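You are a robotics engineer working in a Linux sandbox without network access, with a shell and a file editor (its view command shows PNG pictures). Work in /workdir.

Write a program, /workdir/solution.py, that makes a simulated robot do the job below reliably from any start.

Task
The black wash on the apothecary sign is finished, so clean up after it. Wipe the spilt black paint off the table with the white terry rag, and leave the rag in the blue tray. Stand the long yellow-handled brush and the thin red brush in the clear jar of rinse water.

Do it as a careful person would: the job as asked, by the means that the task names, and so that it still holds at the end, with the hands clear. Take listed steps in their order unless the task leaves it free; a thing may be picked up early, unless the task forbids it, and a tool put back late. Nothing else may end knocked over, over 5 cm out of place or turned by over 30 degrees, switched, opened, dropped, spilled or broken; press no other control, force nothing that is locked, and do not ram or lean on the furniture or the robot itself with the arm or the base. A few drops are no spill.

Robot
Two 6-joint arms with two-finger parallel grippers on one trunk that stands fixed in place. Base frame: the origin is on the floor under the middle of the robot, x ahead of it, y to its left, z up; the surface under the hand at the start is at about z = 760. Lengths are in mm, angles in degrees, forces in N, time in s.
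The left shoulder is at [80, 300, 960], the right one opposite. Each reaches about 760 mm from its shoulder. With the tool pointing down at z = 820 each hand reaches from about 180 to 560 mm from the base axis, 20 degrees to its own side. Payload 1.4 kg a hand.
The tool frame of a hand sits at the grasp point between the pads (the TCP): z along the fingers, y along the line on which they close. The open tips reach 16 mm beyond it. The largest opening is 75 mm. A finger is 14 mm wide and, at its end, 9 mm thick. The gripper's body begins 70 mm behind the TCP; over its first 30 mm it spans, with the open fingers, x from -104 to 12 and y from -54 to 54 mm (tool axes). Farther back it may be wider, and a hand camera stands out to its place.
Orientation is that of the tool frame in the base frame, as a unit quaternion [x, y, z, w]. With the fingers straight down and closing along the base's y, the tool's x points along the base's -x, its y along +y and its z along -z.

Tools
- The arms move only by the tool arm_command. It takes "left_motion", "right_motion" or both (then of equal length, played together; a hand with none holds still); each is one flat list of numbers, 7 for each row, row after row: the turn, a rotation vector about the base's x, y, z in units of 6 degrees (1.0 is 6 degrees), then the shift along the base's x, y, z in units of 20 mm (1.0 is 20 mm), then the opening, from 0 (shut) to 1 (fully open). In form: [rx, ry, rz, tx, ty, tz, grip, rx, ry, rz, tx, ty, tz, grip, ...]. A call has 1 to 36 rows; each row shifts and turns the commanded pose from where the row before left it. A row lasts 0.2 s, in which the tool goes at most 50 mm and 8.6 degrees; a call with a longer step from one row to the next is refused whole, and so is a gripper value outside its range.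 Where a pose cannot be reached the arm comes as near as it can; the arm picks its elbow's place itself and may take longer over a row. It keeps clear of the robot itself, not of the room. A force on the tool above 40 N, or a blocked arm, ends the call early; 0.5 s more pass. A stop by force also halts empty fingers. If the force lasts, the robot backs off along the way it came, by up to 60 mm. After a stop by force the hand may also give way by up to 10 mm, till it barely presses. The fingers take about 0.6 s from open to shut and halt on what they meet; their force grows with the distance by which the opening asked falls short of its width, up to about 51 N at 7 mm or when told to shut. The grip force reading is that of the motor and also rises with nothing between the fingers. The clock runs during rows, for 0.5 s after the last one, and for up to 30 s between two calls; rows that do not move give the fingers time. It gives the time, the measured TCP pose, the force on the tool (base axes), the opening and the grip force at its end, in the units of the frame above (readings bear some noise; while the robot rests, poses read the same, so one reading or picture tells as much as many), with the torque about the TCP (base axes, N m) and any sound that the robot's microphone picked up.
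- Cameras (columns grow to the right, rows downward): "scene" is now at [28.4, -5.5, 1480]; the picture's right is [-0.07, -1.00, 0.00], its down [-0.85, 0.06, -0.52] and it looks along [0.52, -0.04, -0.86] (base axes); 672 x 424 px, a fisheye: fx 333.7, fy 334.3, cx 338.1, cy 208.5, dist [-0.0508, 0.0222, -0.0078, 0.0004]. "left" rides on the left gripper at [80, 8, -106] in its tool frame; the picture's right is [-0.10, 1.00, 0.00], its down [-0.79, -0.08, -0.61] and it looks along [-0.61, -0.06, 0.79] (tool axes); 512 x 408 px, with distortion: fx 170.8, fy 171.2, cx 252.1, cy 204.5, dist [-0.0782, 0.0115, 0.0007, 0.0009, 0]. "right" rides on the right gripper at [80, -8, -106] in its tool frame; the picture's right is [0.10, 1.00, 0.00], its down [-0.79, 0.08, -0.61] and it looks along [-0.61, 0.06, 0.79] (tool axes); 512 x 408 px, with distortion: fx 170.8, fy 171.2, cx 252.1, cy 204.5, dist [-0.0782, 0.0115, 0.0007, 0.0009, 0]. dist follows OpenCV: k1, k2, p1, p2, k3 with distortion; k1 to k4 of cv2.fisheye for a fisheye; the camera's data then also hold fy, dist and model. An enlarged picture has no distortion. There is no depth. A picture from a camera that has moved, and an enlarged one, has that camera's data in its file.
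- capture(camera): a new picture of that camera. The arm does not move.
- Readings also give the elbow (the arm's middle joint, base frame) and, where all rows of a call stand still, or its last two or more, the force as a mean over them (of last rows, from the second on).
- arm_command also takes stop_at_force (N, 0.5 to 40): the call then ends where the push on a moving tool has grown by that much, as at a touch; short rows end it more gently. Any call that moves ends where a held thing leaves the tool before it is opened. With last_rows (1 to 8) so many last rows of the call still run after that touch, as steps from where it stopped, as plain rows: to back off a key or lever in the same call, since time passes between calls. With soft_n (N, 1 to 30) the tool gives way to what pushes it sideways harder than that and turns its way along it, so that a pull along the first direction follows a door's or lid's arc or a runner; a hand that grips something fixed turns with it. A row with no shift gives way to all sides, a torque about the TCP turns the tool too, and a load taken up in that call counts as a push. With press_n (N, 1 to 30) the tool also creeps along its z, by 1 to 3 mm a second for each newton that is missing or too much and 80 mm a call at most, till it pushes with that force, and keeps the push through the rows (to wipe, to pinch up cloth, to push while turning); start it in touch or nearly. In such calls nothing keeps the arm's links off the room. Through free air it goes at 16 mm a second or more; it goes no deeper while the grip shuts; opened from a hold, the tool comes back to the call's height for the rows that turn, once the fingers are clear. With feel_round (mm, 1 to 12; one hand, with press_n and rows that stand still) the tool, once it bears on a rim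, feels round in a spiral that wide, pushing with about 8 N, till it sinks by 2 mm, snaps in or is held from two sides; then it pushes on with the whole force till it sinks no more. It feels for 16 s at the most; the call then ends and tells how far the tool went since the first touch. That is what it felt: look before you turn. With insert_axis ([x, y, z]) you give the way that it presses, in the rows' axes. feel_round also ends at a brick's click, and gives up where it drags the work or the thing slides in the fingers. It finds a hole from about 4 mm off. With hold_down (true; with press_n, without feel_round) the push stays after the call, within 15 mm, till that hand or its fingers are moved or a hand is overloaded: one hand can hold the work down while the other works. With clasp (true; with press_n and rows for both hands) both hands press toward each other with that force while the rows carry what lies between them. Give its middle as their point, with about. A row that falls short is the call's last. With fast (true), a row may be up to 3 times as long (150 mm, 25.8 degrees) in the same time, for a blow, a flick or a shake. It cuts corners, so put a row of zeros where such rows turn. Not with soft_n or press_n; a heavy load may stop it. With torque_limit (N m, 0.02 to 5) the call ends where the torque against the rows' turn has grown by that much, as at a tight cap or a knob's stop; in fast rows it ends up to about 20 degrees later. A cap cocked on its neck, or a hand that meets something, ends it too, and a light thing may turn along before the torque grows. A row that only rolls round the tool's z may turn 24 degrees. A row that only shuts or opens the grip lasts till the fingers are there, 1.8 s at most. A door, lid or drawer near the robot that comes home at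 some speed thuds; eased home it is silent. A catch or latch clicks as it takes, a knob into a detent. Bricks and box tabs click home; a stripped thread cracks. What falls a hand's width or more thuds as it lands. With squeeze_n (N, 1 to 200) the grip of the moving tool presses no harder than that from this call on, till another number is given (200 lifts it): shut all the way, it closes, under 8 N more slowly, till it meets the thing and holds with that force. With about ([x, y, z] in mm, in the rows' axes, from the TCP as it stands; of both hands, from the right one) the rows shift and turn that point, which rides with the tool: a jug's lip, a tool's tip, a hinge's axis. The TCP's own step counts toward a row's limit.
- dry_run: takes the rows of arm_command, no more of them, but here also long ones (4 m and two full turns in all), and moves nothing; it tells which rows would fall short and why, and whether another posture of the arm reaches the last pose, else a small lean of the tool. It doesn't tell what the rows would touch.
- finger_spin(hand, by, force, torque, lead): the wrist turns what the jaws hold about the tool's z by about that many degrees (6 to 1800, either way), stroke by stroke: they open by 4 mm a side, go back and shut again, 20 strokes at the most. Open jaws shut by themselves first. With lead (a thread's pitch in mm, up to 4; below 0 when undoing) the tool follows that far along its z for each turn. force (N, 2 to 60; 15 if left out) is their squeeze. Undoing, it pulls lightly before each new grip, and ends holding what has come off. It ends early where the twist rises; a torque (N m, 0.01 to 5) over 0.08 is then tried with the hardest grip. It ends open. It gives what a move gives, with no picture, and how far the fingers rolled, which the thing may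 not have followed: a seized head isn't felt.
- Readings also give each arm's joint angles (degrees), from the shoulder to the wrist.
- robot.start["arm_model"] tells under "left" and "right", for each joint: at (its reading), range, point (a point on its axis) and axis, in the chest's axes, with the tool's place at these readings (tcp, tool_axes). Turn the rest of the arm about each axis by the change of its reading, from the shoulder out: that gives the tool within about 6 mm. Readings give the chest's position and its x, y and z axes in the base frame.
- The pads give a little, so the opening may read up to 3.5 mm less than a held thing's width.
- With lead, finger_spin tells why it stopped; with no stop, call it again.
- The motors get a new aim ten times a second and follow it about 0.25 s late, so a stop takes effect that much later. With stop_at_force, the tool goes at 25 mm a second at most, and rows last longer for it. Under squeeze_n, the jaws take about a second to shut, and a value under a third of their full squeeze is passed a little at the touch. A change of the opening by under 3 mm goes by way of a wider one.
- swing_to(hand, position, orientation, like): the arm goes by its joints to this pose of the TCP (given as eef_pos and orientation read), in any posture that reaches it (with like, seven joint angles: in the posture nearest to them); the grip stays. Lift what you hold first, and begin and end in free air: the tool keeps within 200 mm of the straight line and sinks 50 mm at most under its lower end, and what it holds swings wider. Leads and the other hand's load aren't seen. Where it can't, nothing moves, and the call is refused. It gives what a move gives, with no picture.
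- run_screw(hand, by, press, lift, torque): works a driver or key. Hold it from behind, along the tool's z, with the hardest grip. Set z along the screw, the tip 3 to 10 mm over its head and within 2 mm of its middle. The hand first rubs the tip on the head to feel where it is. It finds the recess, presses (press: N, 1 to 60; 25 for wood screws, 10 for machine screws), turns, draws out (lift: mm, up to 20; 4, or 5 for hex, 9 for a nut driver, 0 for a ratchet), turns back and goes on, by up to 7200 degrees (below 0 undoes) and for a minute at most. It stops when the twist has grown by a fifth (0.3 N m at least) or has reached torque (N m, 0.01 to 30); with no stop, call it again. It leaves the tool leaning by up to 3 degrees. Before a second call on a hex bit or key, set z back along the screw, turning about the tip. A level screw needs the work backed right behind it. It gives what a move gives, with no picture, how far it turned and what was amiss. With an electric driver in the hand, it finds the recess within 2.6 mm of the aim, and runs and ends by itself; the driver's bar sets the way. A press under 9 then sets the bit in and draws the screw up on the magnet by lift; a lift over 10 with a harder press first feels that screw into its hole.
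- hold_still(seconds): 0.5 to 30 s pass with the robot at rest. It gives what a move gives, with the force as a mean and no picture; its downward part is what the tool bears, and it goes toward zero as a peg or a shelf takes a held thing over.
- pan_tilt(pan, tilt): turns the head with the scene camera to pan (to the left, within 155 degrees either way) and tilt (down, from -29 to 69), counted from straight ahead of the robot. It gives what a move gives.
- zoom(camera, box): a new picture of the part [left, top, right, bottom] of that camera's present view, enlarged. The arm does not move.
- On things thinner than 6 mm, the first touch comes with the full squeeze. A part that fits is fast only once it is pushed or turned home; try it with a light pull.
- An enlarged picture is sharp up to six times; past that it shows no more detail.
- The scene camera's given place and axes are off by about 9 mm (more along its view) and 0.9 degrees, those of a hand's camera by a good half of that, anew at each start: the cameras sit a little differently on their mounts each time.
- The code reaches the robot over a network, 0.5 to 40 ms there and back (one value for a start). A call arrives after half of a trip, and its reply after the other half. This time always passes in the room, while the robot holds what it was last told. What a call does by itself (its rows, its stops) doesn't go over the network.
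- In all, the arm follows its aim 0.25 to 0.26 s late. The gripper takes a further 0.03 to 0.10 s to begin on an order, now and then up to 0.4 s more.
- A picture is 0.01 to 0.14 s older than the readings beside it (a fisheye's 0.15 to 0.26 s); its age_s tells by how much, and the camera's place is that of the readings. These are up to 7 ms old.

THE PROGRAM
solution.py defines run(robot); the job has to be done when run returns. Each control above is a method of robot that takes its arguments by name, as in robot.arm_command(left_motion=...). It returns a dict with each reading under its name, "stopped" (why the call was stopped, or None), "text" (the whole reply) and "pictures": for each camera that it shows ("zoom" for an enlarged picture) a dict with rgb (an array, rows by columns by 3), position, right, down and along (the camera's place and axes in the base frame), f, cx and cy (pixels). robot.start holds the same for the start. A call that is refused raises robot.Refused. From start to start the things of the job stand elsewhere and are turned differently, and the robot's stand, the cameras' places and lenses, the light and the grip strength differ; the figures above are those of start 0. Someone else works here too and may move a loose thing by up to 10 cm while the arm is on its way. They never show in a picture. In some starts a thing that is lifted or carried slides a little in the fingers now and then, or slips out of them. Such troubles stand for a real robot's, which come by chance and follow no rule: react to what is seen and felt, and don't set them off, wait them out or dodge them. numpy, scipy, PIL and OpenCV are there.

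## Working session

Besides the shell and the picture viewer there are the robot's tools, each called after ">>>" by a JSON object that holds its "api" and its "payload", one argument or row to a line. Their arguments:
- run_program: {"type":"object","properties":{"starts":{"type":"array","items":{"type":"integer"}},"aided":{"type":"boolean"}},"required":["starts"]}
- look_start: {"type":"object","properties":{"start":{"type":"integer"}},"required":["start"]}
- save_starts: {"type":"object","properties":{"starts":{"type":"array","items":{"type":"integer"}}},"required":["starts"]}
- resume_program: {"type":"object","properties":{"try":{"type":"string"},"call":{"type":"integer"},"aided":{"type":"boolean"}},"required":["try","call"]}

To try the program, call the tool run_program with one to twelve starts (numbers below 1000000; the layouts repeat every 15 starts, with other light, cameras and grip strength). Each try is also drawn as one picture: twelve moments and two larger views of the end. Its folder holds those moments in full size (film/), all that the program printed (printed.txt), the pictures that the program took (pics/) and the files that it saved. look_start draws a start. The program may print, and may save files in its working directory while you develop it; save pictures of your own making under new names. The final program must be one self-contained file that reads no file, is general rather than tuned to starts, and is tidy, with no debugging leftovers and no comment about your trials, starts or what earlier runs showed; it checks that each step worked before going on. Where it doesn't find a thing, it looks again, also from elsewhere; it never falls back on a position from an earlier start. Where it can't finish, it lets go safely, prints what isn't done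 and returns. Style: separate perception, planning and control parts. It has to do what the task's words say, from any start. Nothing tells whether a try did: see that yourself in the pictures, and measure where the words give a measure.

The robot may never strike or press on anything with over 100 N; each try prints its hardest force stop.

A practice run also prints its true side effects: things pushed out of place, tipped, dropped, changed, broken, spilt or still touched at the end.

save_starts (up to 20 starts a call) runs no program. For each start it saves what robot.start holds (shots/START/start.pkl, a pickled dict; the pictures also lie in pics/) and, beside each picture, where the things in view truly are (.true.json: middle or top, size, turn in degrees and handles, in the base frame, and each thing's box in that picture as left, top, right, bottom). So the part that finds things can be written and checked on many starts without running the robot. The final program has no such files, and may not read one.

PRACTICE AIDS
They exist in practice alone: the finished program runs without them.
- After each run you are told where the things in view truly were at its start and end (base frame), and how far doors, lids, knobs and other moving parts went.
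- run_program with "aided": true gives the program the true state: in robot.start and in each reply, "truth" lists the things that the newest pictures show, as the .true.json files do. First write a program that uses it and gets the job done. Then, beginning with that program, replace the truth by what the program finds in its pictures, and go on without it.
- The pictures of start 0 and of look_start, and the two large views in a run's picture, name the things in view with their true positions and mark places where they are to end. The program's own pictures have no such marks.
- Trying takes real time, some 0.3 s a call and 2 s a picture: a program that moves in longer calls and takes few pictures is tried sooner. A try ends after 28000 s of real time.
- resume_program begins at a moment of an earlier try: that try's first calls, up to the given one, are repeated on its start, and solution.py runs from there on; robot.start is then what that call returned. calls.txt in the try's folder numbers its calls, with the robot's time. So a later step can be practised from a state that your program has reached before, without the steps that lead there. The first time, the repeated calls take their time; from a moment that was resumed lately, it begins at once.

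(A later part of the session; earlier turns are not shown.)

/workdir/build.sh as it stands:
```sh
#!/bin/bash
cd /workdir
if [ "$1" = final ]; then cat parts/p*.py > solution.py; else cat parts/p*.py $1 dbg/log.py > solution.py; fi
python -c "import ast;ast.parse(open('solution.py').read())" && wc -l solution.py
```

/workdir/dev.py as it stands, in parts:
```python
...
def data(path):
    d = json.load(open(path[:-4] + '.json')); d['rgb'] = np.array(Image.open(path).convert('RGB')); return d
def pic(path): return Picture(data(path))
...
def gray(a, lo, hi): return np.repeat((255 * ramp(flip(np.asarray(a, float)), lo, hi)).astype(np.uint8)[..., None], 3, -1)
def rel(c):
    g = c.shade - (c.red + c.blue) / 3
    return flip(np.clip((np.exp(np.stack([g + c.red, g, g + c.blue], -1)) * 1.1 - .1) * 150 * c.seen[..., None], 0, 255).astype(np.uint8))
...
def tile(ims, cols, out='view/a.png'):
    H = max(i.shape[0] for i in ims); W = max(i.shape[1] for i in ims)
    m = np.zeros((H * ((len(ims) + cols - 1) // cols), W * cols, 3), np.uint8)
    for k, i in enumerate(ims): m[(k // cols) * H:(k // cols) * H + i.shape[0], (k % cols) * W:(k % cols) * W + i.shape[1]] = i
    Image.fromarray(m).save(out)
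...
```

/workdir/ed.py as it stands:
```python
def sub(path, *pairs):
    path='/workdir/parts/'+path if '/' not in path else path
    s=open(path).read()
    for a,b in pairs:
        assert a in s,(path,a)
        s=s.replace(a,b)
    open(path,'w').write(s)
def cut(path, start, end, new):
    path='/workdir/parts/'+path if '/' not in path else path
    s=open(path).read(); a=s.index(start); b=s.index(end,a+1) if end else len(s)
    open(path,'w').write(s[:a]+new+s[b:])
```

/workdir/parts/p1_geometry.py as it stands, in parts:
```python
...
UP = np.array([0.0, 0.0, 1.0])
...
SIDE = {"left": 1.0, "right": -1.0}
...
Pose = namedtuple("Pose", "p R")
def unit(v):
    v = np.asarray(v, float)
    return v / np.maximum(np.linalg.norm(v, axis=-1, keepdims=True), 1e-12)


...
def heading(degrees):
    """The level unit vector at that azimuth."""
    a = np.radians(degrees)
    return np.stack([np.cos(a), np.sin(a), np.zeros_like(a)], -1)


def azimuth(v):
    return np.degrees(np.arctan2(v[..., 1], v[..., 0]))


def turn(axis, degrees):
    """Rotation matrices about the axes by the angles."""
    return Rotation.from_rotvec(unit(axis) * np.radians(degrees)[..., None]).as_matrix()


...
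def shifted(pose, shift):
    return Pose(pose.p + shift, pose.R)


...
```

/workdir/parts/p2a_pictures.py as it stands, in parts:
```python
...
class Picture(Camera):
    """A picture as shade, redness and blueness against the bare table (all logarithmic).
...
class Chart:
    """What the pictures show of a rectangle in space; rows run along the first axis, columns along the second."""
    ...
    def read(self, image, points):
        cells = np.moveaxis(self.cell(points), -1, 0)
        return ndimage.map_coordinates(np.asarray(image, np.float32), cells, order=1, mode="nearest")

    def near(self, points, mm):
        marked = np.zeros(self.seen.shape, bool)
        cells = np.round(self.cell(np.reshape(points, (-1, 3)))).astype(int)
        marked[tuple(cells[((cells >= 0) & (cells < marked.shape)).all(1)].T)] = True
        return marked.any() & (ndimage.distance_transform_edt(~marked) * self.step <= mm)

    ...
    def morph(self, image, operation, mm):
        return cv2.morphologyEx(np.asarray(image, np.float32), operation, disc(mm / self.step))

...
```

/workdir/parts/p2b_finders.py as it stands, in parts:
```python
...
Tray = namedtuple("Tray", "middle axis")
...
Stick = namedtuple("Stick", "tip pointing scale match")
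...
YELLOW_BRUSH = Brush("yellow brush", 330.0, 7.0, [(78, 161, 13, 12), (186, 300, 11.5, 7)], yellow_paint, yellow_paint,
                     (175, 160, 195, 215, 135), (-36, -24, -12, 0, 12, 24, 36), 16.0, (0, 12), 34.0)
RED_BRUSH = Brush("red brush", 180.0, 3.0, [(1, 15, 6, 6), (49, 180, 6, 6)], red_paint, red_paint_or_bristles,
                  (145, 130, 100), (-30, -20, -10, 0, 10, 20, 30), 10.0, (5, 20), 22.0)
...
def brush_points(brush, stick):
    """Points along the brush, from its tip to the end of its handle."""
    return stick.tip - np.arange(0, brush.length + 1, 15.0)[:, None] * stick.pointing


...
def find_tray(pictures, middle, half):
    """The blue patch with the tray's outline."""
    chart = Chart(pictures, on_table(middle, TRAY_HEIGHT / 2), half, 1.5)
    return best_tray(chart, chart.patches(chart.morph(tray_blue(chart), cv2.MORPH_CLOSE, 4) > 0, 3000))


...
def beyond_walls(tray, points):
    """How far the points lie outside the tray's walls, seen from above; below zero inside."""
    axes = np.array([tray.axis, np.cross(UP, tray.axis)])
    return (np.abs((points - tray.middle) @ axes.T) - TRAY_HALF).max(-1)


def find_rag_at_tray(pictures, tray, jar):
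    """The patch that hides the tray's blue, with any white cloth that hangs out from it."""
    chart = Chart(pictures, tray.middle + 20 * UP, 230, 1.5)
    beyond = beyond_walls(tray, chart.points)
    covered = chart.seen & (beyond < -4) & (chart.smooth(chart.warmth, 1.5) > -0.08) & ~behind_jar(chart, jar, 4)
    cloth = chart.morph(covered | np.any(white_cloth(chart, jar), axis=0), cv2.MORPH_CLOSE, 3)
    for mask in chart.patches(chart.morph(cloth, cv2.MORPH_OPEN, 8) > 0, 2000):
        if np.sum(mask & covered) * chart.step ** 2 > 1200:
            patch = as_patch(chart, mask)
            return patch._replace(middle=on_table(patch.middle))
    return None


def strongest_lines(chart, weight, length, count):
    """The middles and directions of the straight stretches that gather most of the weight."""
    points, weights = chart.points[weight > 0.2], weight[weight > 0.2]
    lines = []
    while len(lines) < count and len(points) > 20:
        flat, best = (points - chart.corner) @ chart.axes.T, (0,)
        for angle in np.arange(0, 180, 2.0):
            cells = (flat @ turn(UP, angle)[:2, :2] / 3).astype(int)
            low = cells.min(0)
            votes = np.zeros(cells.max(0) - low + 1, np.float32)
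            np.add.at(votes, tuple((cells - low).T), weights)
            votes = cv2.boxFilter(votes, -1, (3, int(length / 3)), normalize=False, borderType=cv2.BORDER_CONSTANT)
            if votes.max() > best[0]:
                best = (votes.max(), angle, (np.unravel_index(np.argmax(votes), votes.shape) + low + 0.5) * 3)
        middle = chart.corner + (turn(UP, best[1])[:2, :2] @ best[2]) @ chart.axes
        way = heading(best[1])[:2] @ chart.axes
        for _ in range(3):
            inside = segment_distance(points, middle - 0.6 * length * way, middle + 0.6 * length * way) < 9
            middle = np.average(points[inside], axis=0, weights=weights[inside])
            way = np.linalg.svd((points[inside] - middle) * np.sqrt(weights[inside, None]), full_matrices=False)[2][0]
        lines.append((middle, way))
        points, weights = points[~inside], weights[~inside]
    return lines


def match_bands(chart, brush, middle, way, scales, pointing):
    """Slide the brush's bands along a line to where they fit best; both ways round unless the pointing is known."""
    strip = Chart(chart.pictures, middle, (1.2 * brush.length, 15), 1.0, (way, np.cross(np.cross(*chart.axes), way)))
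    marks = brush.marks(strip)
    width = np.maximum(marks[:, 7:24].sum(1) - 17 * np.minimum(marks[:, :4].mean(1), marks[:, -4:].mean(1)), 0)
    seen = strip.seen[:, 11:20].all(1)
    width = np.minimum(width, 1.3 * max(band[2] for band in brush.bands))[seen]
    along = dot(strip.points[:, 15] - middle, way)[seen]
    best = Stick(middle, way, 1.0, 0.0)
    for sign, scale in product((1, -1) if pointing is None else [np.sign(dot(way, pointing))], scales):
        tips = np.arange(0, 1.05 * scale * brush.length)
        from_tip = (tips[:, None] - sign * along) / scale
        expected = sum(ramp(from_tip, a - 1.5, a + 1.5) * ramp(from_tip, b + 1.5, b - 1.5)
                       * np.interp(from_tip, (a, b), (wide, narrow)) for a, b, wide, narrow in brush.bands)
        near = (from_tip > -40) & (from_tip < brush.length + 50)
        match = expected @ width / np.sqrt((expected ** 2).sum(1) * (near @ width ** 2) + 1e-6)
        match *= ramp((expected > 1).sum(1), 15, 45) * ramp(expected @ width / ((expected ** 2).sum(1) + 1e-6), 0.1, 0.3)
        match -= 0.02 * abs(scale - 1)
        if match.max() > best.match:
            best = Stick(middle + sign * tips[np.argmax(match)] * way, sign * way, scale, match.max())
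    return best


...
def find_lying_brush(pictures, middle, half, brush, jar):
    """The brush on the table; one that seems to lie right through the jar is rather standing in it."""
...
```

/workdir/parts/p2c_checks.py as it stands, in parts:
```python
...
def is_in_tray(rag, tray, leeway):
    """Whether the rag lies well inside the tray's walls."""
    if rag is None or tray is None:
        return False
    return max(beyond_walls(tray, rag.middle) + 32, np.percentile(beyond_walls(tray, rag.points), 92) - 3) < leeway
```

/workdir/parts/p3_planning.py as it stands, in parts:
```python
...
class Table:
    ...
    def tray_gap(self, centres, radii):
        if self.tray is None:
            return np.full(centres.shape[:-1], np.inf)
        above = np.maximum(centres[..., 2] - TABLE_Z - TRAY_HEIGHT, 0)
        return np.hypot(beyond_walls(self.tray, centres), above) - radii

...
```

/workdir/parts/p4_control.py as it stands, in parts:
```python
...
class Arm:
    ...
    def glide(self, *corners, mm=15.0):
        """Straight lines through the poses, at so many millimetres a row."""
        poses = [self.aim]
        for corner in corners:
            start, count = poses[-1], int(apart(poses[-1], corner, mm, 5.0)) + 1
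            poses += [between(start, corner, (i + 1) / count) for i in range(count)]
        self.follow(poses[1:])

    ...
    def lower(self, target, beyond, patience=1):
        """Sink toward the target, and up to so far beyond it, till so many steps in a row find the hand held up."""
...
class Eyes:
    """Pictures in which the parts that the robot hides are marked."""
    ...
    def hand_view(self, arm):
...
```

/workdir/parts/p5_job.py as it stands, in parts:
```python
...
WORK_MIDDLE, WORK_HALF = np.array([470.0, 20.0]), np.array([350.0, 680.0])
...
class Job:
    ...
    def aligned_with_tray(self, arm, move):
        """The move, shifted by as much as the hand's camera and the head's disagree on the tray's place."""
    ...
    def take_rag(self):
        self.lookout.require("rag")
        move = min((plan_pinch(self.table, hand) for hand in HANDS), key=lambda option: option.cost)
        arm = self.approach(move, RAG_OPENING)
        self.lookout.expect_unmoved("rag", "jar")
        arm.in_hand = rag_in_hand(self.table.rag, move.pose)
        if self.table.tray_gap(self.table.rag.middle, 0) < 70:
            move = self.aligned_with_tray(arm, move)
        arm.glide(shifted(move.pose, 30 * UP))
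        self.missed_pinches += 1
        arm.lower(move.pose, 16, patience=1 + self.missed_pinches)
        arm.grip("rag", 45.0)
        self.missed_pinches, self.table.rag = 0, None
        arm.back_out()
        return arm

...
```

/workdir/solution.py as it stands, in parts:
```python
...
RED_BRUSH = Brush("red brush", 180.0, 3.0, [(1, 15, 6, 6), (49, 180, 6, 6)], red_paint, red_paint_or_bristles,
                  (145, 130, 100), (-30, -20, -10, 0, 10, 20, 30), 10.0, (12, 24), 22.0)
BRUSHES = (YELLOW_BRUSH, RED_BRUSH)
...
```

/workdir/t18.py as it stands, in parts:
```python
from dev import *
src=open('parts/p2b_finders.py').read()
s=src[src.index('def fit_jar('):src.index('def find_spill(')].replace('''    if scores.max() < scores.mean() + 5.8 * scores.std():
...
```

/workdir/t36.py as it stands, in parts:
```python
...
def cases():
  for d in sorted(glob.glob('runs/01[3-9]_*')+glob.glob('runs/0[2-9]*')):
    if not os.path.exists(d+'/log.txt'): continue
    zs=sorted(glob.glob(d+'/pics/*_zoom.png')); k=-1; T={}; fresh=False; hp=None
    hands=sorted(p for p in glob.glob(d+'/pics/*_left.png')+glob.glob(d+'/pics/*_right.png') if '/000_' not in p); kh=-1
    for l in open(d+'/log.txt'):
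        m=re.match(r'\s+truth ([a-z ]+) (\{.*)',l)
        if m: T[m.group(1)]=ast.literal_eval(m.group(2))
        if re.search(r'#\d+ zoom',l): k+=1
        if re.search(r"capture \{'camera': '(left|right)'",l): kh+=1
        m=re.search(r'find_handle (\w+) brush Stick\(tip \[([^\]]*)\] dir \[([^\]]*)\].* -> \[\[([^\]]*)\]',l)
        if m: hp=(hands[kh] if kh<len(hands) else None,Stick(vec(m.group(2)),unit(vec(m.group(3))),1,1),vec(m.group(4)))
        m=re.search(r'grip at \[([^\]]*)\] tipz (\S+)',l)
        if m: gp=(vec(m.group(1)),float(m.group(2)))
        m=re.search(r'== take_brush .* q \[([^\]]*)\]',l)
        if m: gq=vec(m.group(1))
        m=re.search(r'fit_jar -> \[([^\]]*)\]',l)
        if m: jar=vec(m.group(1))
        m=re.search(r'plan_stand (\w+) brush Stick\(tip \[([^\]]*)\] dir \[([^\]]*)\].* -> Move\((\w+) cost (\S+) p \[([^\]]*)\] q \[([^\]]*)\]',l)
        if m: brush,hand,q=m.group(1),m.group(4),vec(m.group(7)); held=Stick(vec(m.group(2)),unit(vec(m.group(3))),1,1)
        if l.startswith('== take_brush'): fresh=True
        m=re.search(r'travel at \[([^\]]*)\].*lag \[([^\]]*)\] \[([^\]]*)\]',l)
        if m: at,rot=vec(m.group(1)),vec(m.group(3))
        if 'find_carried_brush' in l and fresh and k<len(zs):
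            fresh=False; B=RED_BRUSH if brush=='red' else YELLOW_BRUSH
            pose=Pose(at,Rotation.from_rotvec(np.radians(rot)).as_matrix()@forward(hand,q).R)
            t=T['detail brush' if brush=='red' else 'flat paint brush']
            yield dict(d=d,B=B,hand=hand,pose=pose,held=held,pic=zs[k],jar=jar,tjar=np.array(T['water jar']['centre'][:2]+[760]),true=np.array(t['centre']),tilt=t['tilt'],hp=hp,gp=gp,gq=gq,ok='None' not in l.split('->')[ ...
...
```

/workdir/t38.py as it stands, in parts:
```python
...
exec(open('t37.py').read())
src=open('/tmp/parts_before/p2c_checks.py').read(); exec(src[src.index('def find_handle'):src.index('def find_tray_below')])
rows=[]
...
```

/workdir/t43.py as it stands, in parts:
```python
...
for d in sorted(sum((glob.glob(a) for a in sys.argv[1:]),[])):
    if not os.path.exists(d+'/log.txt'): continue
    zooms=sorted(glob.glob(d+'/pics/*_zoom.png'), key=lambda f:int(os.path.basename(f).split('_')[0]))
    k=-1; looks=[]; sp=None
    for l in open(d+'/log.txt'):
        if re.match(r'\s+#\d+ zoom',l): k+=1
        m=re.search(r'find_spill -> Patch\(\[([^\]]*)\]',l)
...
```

View /workdir/view/a.png

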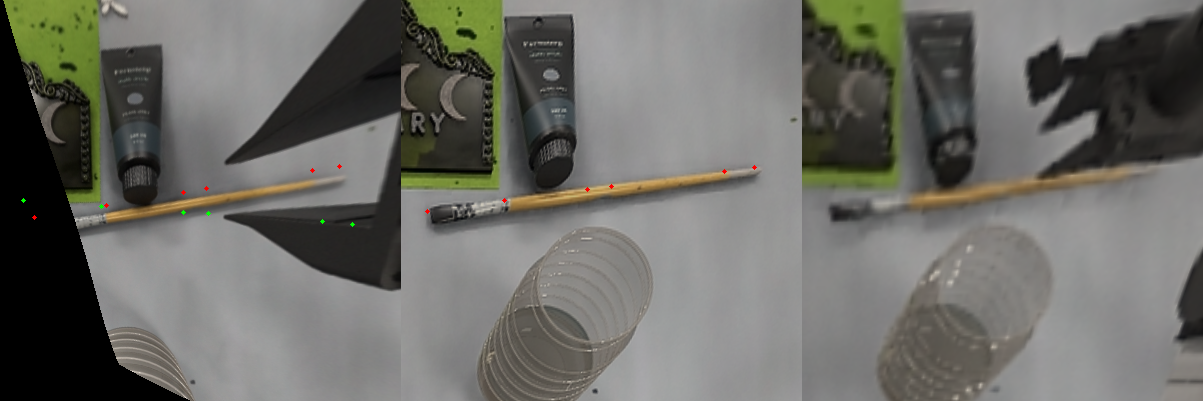

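```bash
cd /workdir && cat > t44.py <<'EOF'
from dev import *
def hand_pic(path, hand, width):
    d=data(path); P=Picture(d)
    s=SIDE[hand]
    A=np.array([[-0.10*s,1,0],[-0.79,-0.08*s,-0.61],[-0.61,-0.06*s,0.79]]); u,_,vt=np.linalg.svd(A); A=u@vt
    R=P.axes.T@A; p=P.eye-R@[80,8*s,-106]
    class Rb:
        def capture(s,camera): return {'pictures':{camera:d}}
    class Ar: pass
    a=Ar(); a.hand=hand; a.width=width; a.pose=Pose(p,R); a.held=None
    return Eyes(Rb(),[a]).hand_view(a)
if __name__=='__main__':
    P=hand_pic('runs/021_start46/pics/131_right.png','right',33.8)
    exp=Stick(np.array([594.1,-214.7,767]),unit([-13.4,99.1,0]),1,1)
    place=np.array([617.5,-388.1,767]); B=YELLOW_BRUSH
    chart=Chart([P],place,130,1.0)
    paint = B.handle(chart) * chart.seen
    thin = (paint - chart.morph(paint, cv2.MORPH_OPEN, 10)) * chart.near(brush_points(B,exp)[2:],45)
    for l in strongest_lines(chart,thin,222,3):
        s=match_bands(chart,B,*l,np.arange(0.9,1.11,0.02),exp.pointing); print(l[0],azimuth(l[1]),s.tip,s.scale,s.match)
    tile([cv2.resize(i,None,fx=2,fy=2) for i in (rel(chart),gray(thin,0,1))],2)
EOF
python t44.py
```

```text
[ 615.7 -387.9  767. ] 99.50294315610286 [ 588.  -222.2  767. ] 0.9400000000000001 0.9400664832397309
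[ 618.  -329.2  767. ] -92.69178100641956 [ 621.9 -246.3  767. ] 1.08 0.9685563714233175
```

View /workdir/view/a.png

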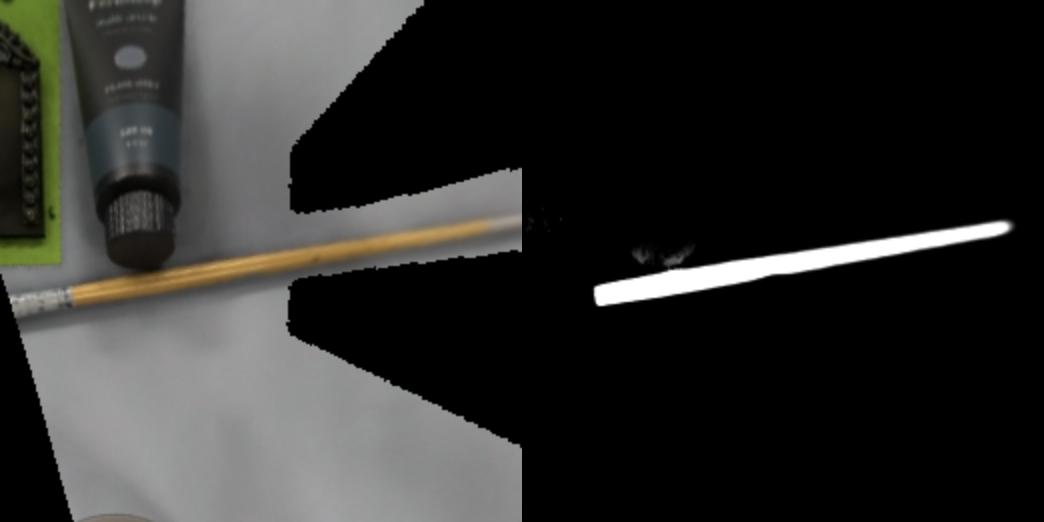

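```bash
cd /workdir && cp -r parts parts_v3 && python - <<'EOF'
exec(open('ed.py').read())
sub('p2b_finders.py',
('''    points, weights = chart.points[weight > 0.2], weight[weight > 0.2]
    lines = []
''','''    points, weights = chart.points[weight > 0.2], weight[weight > 0.2]
    lines, most = [], 0.0
'''),
('''        middle = chart.corner + (turn(UP, best[1])[:2, :2] @ best[2]) @ chart.axes
''','''        most = max(most, best[0])
        if best[0] < 0.15 * most:
            break
        middle = chart.corner + (turn(UP, best[1])[:2, :2] @ best[2]) @ chart.axes
'''))
EOF
python t44.py
cat > t45.py <<'EOF'
# replay find_lying_brush on recorded surveys with the old and new line search
from dev import *
import re, multiprocessing as mp
src=open('parts_v3/p2b_finders.py').read()
old={}; exec(src[src.index('def strongest_lines'):src.index('def match_bands')],globals(),old)
new=strongest_lines
def job(d):
    global strongest_lines
    out=[]
    zooms=sorted(glob.glob(d+'/pics/*_zoom.png'), key=lambda f:int(os.path.basename(f).split('_')[0]))
    k=-1; n=0
    for l in open(d+'/log.txt'):
        m=re.match(r'\s+#\d+ zoom',l)
        if m: k+=1
        if l.startswith('== locate_jar'): ks=k
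        m=re.search(r'find_lying_brush (\w+) brush -> (.*)',l)
        if m and m.group(2)!='None':
            B=RED_BRUSH if m.group(1)=='red' else YELLOW_BRUSH
            ps=[pic(z) for z in zooms[ks-1:ks+1]]; r=[]
            for f in (old['strongest_lines'],new):
                strongest_lines=f; r.append(find_lying_brush(ps,WORK_MIDDLE,WORK_HALF,B,None))
            n+=1
            if (r[0] is None)!=(r[1] is None) or (r[0] and np.linalg.norm(r[0].tip-r[1].tip)>1): out.append((B.name,[x and (x.tip,round(x.match,2)) for x in r]))
    return d,n,out
with mp.Pool(4) as p:
    for r in p.imap(job,sorted(glob.glob('runs/021_*'))): print(r)
EOF
nproc; time python t45.py
```

```text
[ 615.7 -387.9  767. ] 99.50294315610286 [ 588.  -222.2  767. ] 0.9400000000000001 0.9400664832397309
2
('runs/021_start28', 9, [])
('runs/021_start29', 6, [])
('runs/021_start33', 16, [])
('runs/021_start36', 7, [])
('runs/021_start42', 8, [])
('runs/021_start45', 5, [])
('runs/021_start46', 7, [])
('runs/021_start47', 7, [])
('runs/021_start49', 6, [])
('runs/021_start52', 5, [])
('runs/021_start53', 8, [])
('runs/021_start54', 5, [])
real	1m24.905s
user	2m24.311s
sys	0m12.026s
```

```bash
cd /workdir && cat > t46.py <<'EOF'
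import glob,re,ast,sys,numpy as np
for d in sorted(sum((glob.glob(a) for a in sys.argv[1:]),[])):
    try: L=open(d+'/log.txt').read().split('\n')
    except: continue
    T={}; first=None; ev=[]; ctx=None
    for l in L:
        m=re.match(r'\s+truth ([a-z ]+) (\{.*)',l)
        if m:
            v=ast.literal_eval(m.group(2))
            if m.group(1)=='sorting tray' and 'sorting tray' in T:
                dd=np.linalg.norm(np.subtract(v['centre'],T['sorting tray']['centre']))
                if ev and ev[-1][0]==ctx: ev[-1][1]+=dd
                else: ev.append([ctx,dd])
            T[m.group(1)]=v
        m=re.match(r'== (wipe|take_rag|stow_rag|take_brush|stand_brush|survey|lay_down)',l)
        if m: ctx=m.group(1)
        if ctx=='take_rag' and 'grip at' in l:
            ev.append(['grip w '+re.search(r' w (\S+)',l).group(1)+' tipz '+re.search(r'tipz (\S+)',l).group(1)+' top %s'%T.get('terry rag',{}).get('top_z'),0])
    if sum(e[0].startswith('grip') for e in ev)>1 or any(e[1]>3 for e in ev): print(d[5:],[(e[0],round(e[1])) for e in ev])
EOF
python t46.py 'runs/01[6-9]*' 'runs/02*'
```

```text
016_start16 [('grip w 8.4 tipz 772.2 top 791.0', 0), ('take_rag', 2), ('grip w 7.5 tipz 774.2 top 801.0', 0), ('take_rag', 1)]
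016_start24 [('grip w 8.3 tipz 767.3 top 798.0', 0), ('stow_rag', 1), ('take_rag', 14), ('grip w 4.4 tipz 762.6 top 838.0', 0), ('take_rag', 1)]
016_start26 [('grip w 6.7 tipz 769.0 top 801.0', 0), ('take_rag', 17), ('grip w 10.8 tipz 785.5 top 819.0', 0), ('take_rag', 10)]
017_start15 [('grip w 7.5 tipz 773.6 top 795.0', 0), ('stow_rag', 1), ('take_rag', 31), ('grip w 14.5 tipz 774.6 top 819.0', 0), ('take_rag', 155)]
019_start50 [('grip w 7.3 tipz 769.1 top 791.0', 0), ('take_rag', 5)]
020_start33 [('grip w 9.3 tipz 764.1 top 788.0', 0), ('take_rag', 2), ('grip w 10.6 tipz 772.6 top 818.0', 0)]
020_start42 [('grip w 7.2 tipz 778.1 top 794.0', 0), ('take_rag', 31), ('grip w 10.8 tipz 779.4 top 813.0', 0), ('take_rag', 2)]
021_start33 [('grip w 9.3 tipz 764.1 top 788.0', 0), ('take_rag', 22), ('grip w 11.0 tipz 761.5 top 824.0', 0)]
```

```bash
cd /workdir && cat > t47.py <<'EOF'
from dev import *
import re, ast
src=open('parts/p2b_finders.py').read(); f=src[src.index('def find_rag_at_tray'):src.index('def strongest_lines')]
F={}
for h in (20,32):
    ns={}; exec(f.replace('20 * UP',f'{h} * UP'),globals(),ns); F[h]=ns['find_rag_at_tray']
rows=[]
for d in sorted(sum((glob.glob(a) for a in sys.argv[1:]),[])):
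    if not os.path.exists(d+'/log.txt'): continue
    zooms=sorted(glob.glob(d+'/pics/*_zoom.png'), key=lambda f:int(os.path.basename(f).split('_')[0]))
    k=-1; T={}; armed=False; ctx=None; jar=None
    for l in open(d+'/log.txt'):
        if re.match(r'\s+#\d+ zoom',l): k+=1
        if l.startswith('== locate_jar'): ks=k
        m=re.match(r'== (wipe|take_rag|stow_rag|take_brush|survey|aligned)',l)
        if m: ctx=m.group(1)
        if 'let_go' in l and ctx=='aligned': armed=True
        m=re.search(r'fit_jar -> \[([^\]]*)\]',l)
        if m: jar=np.array(m.group(1).split(),float)
        m=re.match(r'\s+truth ([a-z ]+) (\{.*)',l)
        if m: T[m.group(1)]=ast.literal_eval(m.group(2))
        if 'find_rag_at_tray' in l and armed:
            armed=False
            ps=[pic(z) for z in zooms[ks-1:ks+1]]
            tray=find_tray(ps,WORK_MIDDLE,WORK_HALF)
            tt=Tray(np.array(T['sorting tray']['centre']),heading(T['sorting tray']['yaw']-0.))
            r=T['terry rag']; s=''
            for h in F:
                rag=F[h](ps,tray,jar) if tray else None
                s+=f' | h{h} mid %4.0f p92 %4.0f'%(beyond_walls(tray,rag.middle),np.percentile(beyond_walls(tray,rag.points),92)) if rag else ' | none'
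            C=np.array(r['corners']); b=beyond_walls(tt,C)
            rows.append((beyond_walls(tt,np.array(r['centre'])),d[5:].ljust(12)+' true mid %4.0f z %3.0f corner %4.0f (z %3.0f) top %3.0f'%(beyond_walls(tt,np.array(r['centre'])),r['centre'][2]-760,b.max(),C[b.argmax(),2]-760,r['top_z']-760)+s))
for _,r in sorted(rows): print(r)
EOF
python t47.py 'runs/01[6-9]*' 'runs/02*'
```

```text
019_start20  true mid  -60 z  22 corner   -1 (z  31) top  58 | h20 mid  -54 p92  -13 | h32 mid  -54 p92  -13
020_start29  true mid  -60 z  23 corner   -5 (z  18) top  54 | h20 mid  -58 p92  -14 | h32 mid  -53 p92  -14
020_start31  true mid  -59 z  19 corner  -10 (z  28) top  39 | h20 mid  -60 p92  -11 | h32 mid  -55 p92  -13
019_start15  true mid  -58 z  19 corner  -15 (z  14) top  43 | h20 mid  -57 p92  -22 | h32 mid  -56 p92  -22
021_start29  true mid  -58 z  21 corner  -10 (z  30) top  46 | h20 mid  -57 p92  -18 | h32 mid  -59 p92  -18
021_start49  true mid  -57 z  25 corner   -4 (z  23) top  71 | h20 mid  -57 p92  -13 | h32 mid  -53 p92  -13
020_start41  true mid  -56 z  22 corner   -5 (z   8) top  73 | h20 mid  -55 p92  -18 | h32 mid  -50 p92  -16
019_start22  true mid  -56 z  18 corner  -13 (z   7) top  44 | h20 mid  -55 p92  -22 | h32 mid  -54 p92  -21
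021_start28  true mid  -55 z  18 corner   -4 (z  31) top  40 | h20 mid  -60 p92   -8 | h32 mid  -56 p92  -10
021_start54  true mid  -54 z  25 corner   -5 (z   5) top  77 | h20 mid  -51 p92  -16 | h32 mid  -48 p92  -17
019_start50  true mid  -54 z  22 corner   -5 (z  40) top  57 | h20 mid  -54 p92  -20 | h32 mid  -54 p92  -21
020_start42  true mid  -53 z  21 corner  -11 (z  19) top  48 | h20 mid  -56 p92  -16 | h32 mid  -60 p92  -12
021_start45  true mid  -52 z  17 corner   -5 (z  17) top  39 | h20 mid  -54 p92  -17 | h32 mid  -52 p92  -16
019_start17  true mid  -52 z  19 corner   -5 (z  14) top  66 | h20 mid  -52 p92  -16 | h32 mid  -48 p92  -14
019_start37  true mid  -52 z  19 corner   -4 (z  34) top  42 | h20 mid  -53 p92  -17 | h32 mid  -55 p92  -19
020_start36  true mid  -52 z  18 corner    0 (z  35) top  42 | h20 mid  -46 p92  -14 | h32 mid  -43 p92  -12
020_start34  true mid  -51 z  24 corner   -6 (z  13) top  60 | h20 mid  -53 p92  -17 | h32 mid  -55 p92  -19
021_start33  true mid  -51 z  23 corner   -4 (z  18) top  63 | h20 mid  -57 p92  -20 | h32 mid  -52 p92  -17
020_start32  true mid  -51 z  26 corner   -2 (z  29) top  76 | h20 mid  -50 p92  -13 | h32 mid  -54 p92  -17
021_start47  true mid  -51 z  23 corner   -5 (z  12) top  63 | h20 mid  -54 p92  -19 | h32 mid  -50 p92  -16
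020_start28  true mid  -51 z  18 corner   -1 (z  35) top  43 | h20 mid  -51 p92  -14 | h32 mid  -55 p92  -18
021_start52  true mid  -51 z  21 corner   -1 (z  29) top  62 | h20 mid  -53 p92  -17 | h32 mid  -52 p92  -16
020_start33  true mid  -50 z  22 corner   -2 (z  35) top  54 | h20 mid  -56 p92  -20 | h32 mid  -51 p92  -16
020_start39  true mid  -48 z  22 corner   -5 (z   5) top  58 | h20 mid  -49 p92  -15 | h32 mid  -45 p92  -15
021_start42  true mid  -46 z  18 corner   -5 (z  32) top  44 | h20 mid  -47 p92  -13 | h32 mid  -43 p92  -10
020_start45  true mid  -46 z  19 corner   -3 (z  38) top  45 | h20 mid  -45 p92   -7 | h32 mid  -47 p92  -10
021_start36  true mid  -46 z  20 corner    9 (z  33) top  45 | h20 mid  -41 p92  -11 | h32 mid  -38 p92   -8
019_start38  true mid  -45 z  20 corner    7 (z  43) top  48 | h20 mid  -44 p92   -5 | h32 mid  -44 p92   -5
020_start53  true mid  -40 z  18 corner   -2 (z  31) top  43 | h20 mid  -41 p92  -11 | h32 mid  -41 p92  -10
021_start53  true mid  -40 z  22 corner   15 (z  41) top  53 | h20 mid  -39 p92   -4 | h32 mid  -40 p92   -3
021_start46  true mid  -40 z  24 corner    4 (z  40) top  65 | h20 mid  -37 p92   -0 | h32 mid  -43 p92   -6
019_start8   true mid  -36 z  27 corner   15 (z  41) top  66 | h20 mid  -36 p92   -5 | h32 mid  -36 p92   -5
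020_start33  true mid  -34 z  29 corner   -8 (z   8) top  58 | h20 mid  -23 p92   10 | h32 mid  -29 p92    3
021_start33  true mid  -34 z  32 corner   -5 (z   6) top  58 | h20 mid  -21 p92   10 | h32 mid  -26 p92    4
020_start42  true mid  -22 z  28 corner   19 (z  49) top  61 | h20 mid  -20 p92   19 | h32 mid  -27 p92   12
```

```bash
cd /workdir && python - <<'EOF'
exec(open('ed.py').read())
sub('p2b_finders.py',('chart = Chart(pictures, tray.middle + 20 * UP, 230, 1.5)','chart = Chart(pictures, tray.middle + 30 * UP, 230, 1.5)'))
sub('p2c_checks.py',('return max(beyond_walls(tray, rag.middle) + 32, np.percentile(beyond_walls(tray, rag.points), 92) - 3) < leeway',
 'return max(beyond_walls(tray, rag.middle) + 24, np.percentile(beyond_walls(tray, rag.points), 92) - 7) < leeway'))
sub('p5_job.py',('''        if self.table.tray_gap(self.table.rag.middle, 0) < 70:
            move = self.aligned_with_tray(arm, move)
        arm.glide(shifted(move.pose, 30 * UP))
        self.missed_pinches += 1
        arm.lower(move.pose, 16, patience=1 + self.missed_pinches)
''','''        firmness = 1 + self.missed_pinches
        if self.table.tray_gap(self.table.rag.middle, 0) < 70:
            # Fingers that press on the tray would drag it along as they shut.
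            move, firmness = self.aligned_with_tray(arm, move), firmness - 1
        arm.glide(shifted(move.pose, 30 * UP))
        self.missed_pinches += 1
        arm.lower(move.pose, 16 if firmness else -8, patience=1 + firmness)
'''))
sub('p2b_finders.py',('(145, 130, 100), (-30, -20, -10, 0, 10, 20, 30), 10.0, (12, 24), 22.0)','(145, 130, 100), (-30, -20, -10, 0, 10, 20, 30), 10.0, (12, 24), 19.0)'))
EOF
ls dbg; cat dbg/$(ls dbg | grep -v log.py | head -1) | head -30; grep -n "let_go" runs/020_start42/log.txt | head -3; grep -n -E "^== (survey|stow)" runs/020_start42/log.txt | head; head -c 600 runs/020_start42/calls.txt
```

```text
handlook.py
log.py
offstow.py
ragonly.py
x1.py
x2.py

_init = Job.__init__
def _i(self, robot):
    _init(self, robot); self.steps = self.steps[:2]
Job.__init__ = _i
_approach = Job.approach
def _a(self, move, opening=None):
    arm = _approach(self, move, opening)
    self.robot.capture(camera=arm.hand)
    _log('HANDLOOK', arm.hand, arm.held, list(arm.pose.p), list(Rotation.from_matrix(arm.pose.R).as_quat()), arm.width)
    return arm
Job.approach = _a
_glide = Arm.glide
def _g(self, *corners, mm=15.0):
    if len(corners) < 8: return _glide(self, *corners, mm=mm)
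    mid = corners[-1].p
    for c in corners:
        _glide(self, c, mm=mm)
        _log('STROKE', (c.p - mid)[:2], 'got', (self.pose.p - mid), 'F', self.robot.reply[self.hand + '_force'])
Arm.glide = _g
Job.is_stowed = lambda self: self.stowings > 0
168:  #78 t=124 left let_go at [ 342.2 -146.1  799.1] tipz 784.1 lag [-3.  -0.8  3.1] [-0.7 -0.1  0.2] w 47.6 F [-0.8, -1.9, 0.4]
276:  #117 t=179 left let_go at [ 337.9 -173.2  842. ] tipz 827.5 lag [ 8.2 18.7  4.5] [-1.3  0.2  0.5] w 48.5 F [1.3, -2.0, 1.3]
320:  #146 t=213 right let_go at [ 593.8 -357.   796.5] tipz 780.8 lag [2.9 0.2 8.8] [ 0.2 -1.2  0.1] w 34.1 F [-2.7, 0.3, 1.8]
18:== survey
143:== stow_rag
171:== survey
186:== stow_rag
234:== survey
253:== stow_rag
278:== survey
334:== survey
399:== survey
449:== survey
1 1.2 s pan_tilt
2 2.3 s hold_still
3 4.2 s arm_command
4 6.2 s arm_command
5 6.2 s capture
6 6.2 s zoom
7 6.3 s zoom
8 6.6 s zoom
9 10.4 s arm_command
10 13.7 s arm_command
11 13.8 s capture
12 13.8 s zoom
13 13.9 s zoom
14 14.1 s zoom
15 23.8 s arm_command
16 23.9 s capture
17 25.8 s arm_command
18 26.5 s arm_command
19 27.6 s arm_command
20 28.4 s arm_command
21 29.1 s arm_command
22 29.9 s arm_command
23 36.3 s arm_command
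24 39.4 s arm_command
25 42.3 s arm_command
26 42.3 s capture
27 44.1 s arm_command
28 44.9 s arm_command
29 45.6 s arm_command
30 46.4 s arm_command
31 47.1 s arm_comma
```

```bash
cd /workdir && cat dbg/offstow.py; echo ----; cat dbg/ragonly.py; echo ---; cat dbg/x1.py | head -20
```

```text
# practice: set the rag down off-centre the first time, to try the second pinch
_ps, _n_stow = plan_stow, [0]
def plan_stow(table, hand, middle):
    m = _ps(table, hand, middle); _n_stow[0] += 1
    if _n_stow[0] > 1: return m
    rs = np.random.default_rng(int(table.tray.middle[0] * 10))
    s = rs.choice([-1, 1]) * rs.uniform(0, 45) * table.tray.axis + rs.choice([-1, 1]) * rs.uniform(30, 55) * np.cross(UP, table.tray.axis)
    if not np.isfinite(pose_cost(table, hand, Pose((m.pose.p + s + 20 * UP)[None], m.pose.R[None]), 40.0, touching=True)[0]): s = -s
    return m._replace(hover=shifted(m.hover, s), pose=shifted(m.pose, s + 8 * UP))
BRUSHES_ALL, BRUSHES = BRUSHES, BRUSHES
_init = Job.__init__
def _i(self, robot):
    _init(self, robot); self.steps = self.steps[:2]
Job.__init__ = _i
----

_init = Job.__init__
def _i(self, robot):
    _init(self, robot); self.steps = self.steps[:2]
Job.__init__ = _i
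_rub = Arm.rub
def _r(self, corners):
    g = self.glide; it = iter(corners)
    def gg(*a, **k):
        g(*a, **k); c = next(it); _log('STROKE', c.p[:2], 'miss', (self.pose.p - c.p))
    self.glide = gg
    try: _rub(self, corners)
    finally: del self.glide
Arm.rub = _r
---
def run(robot):
    job = Job(_Spy(robot))
    job.eyes.turn_head(*HEAD_TURNS[0])
    for brush in BRUSHES:
        try:
            job.survey()
            job.stand_brush(job.take_brush(brush))
        except Setback as e:
            print(e)
            if any(a.held for a in job.arms.values()): return
    job.survey()
```

```bash
cd /workdir && ./build.sh dbg/offstow.py
```

```text
1827 solution.py
```

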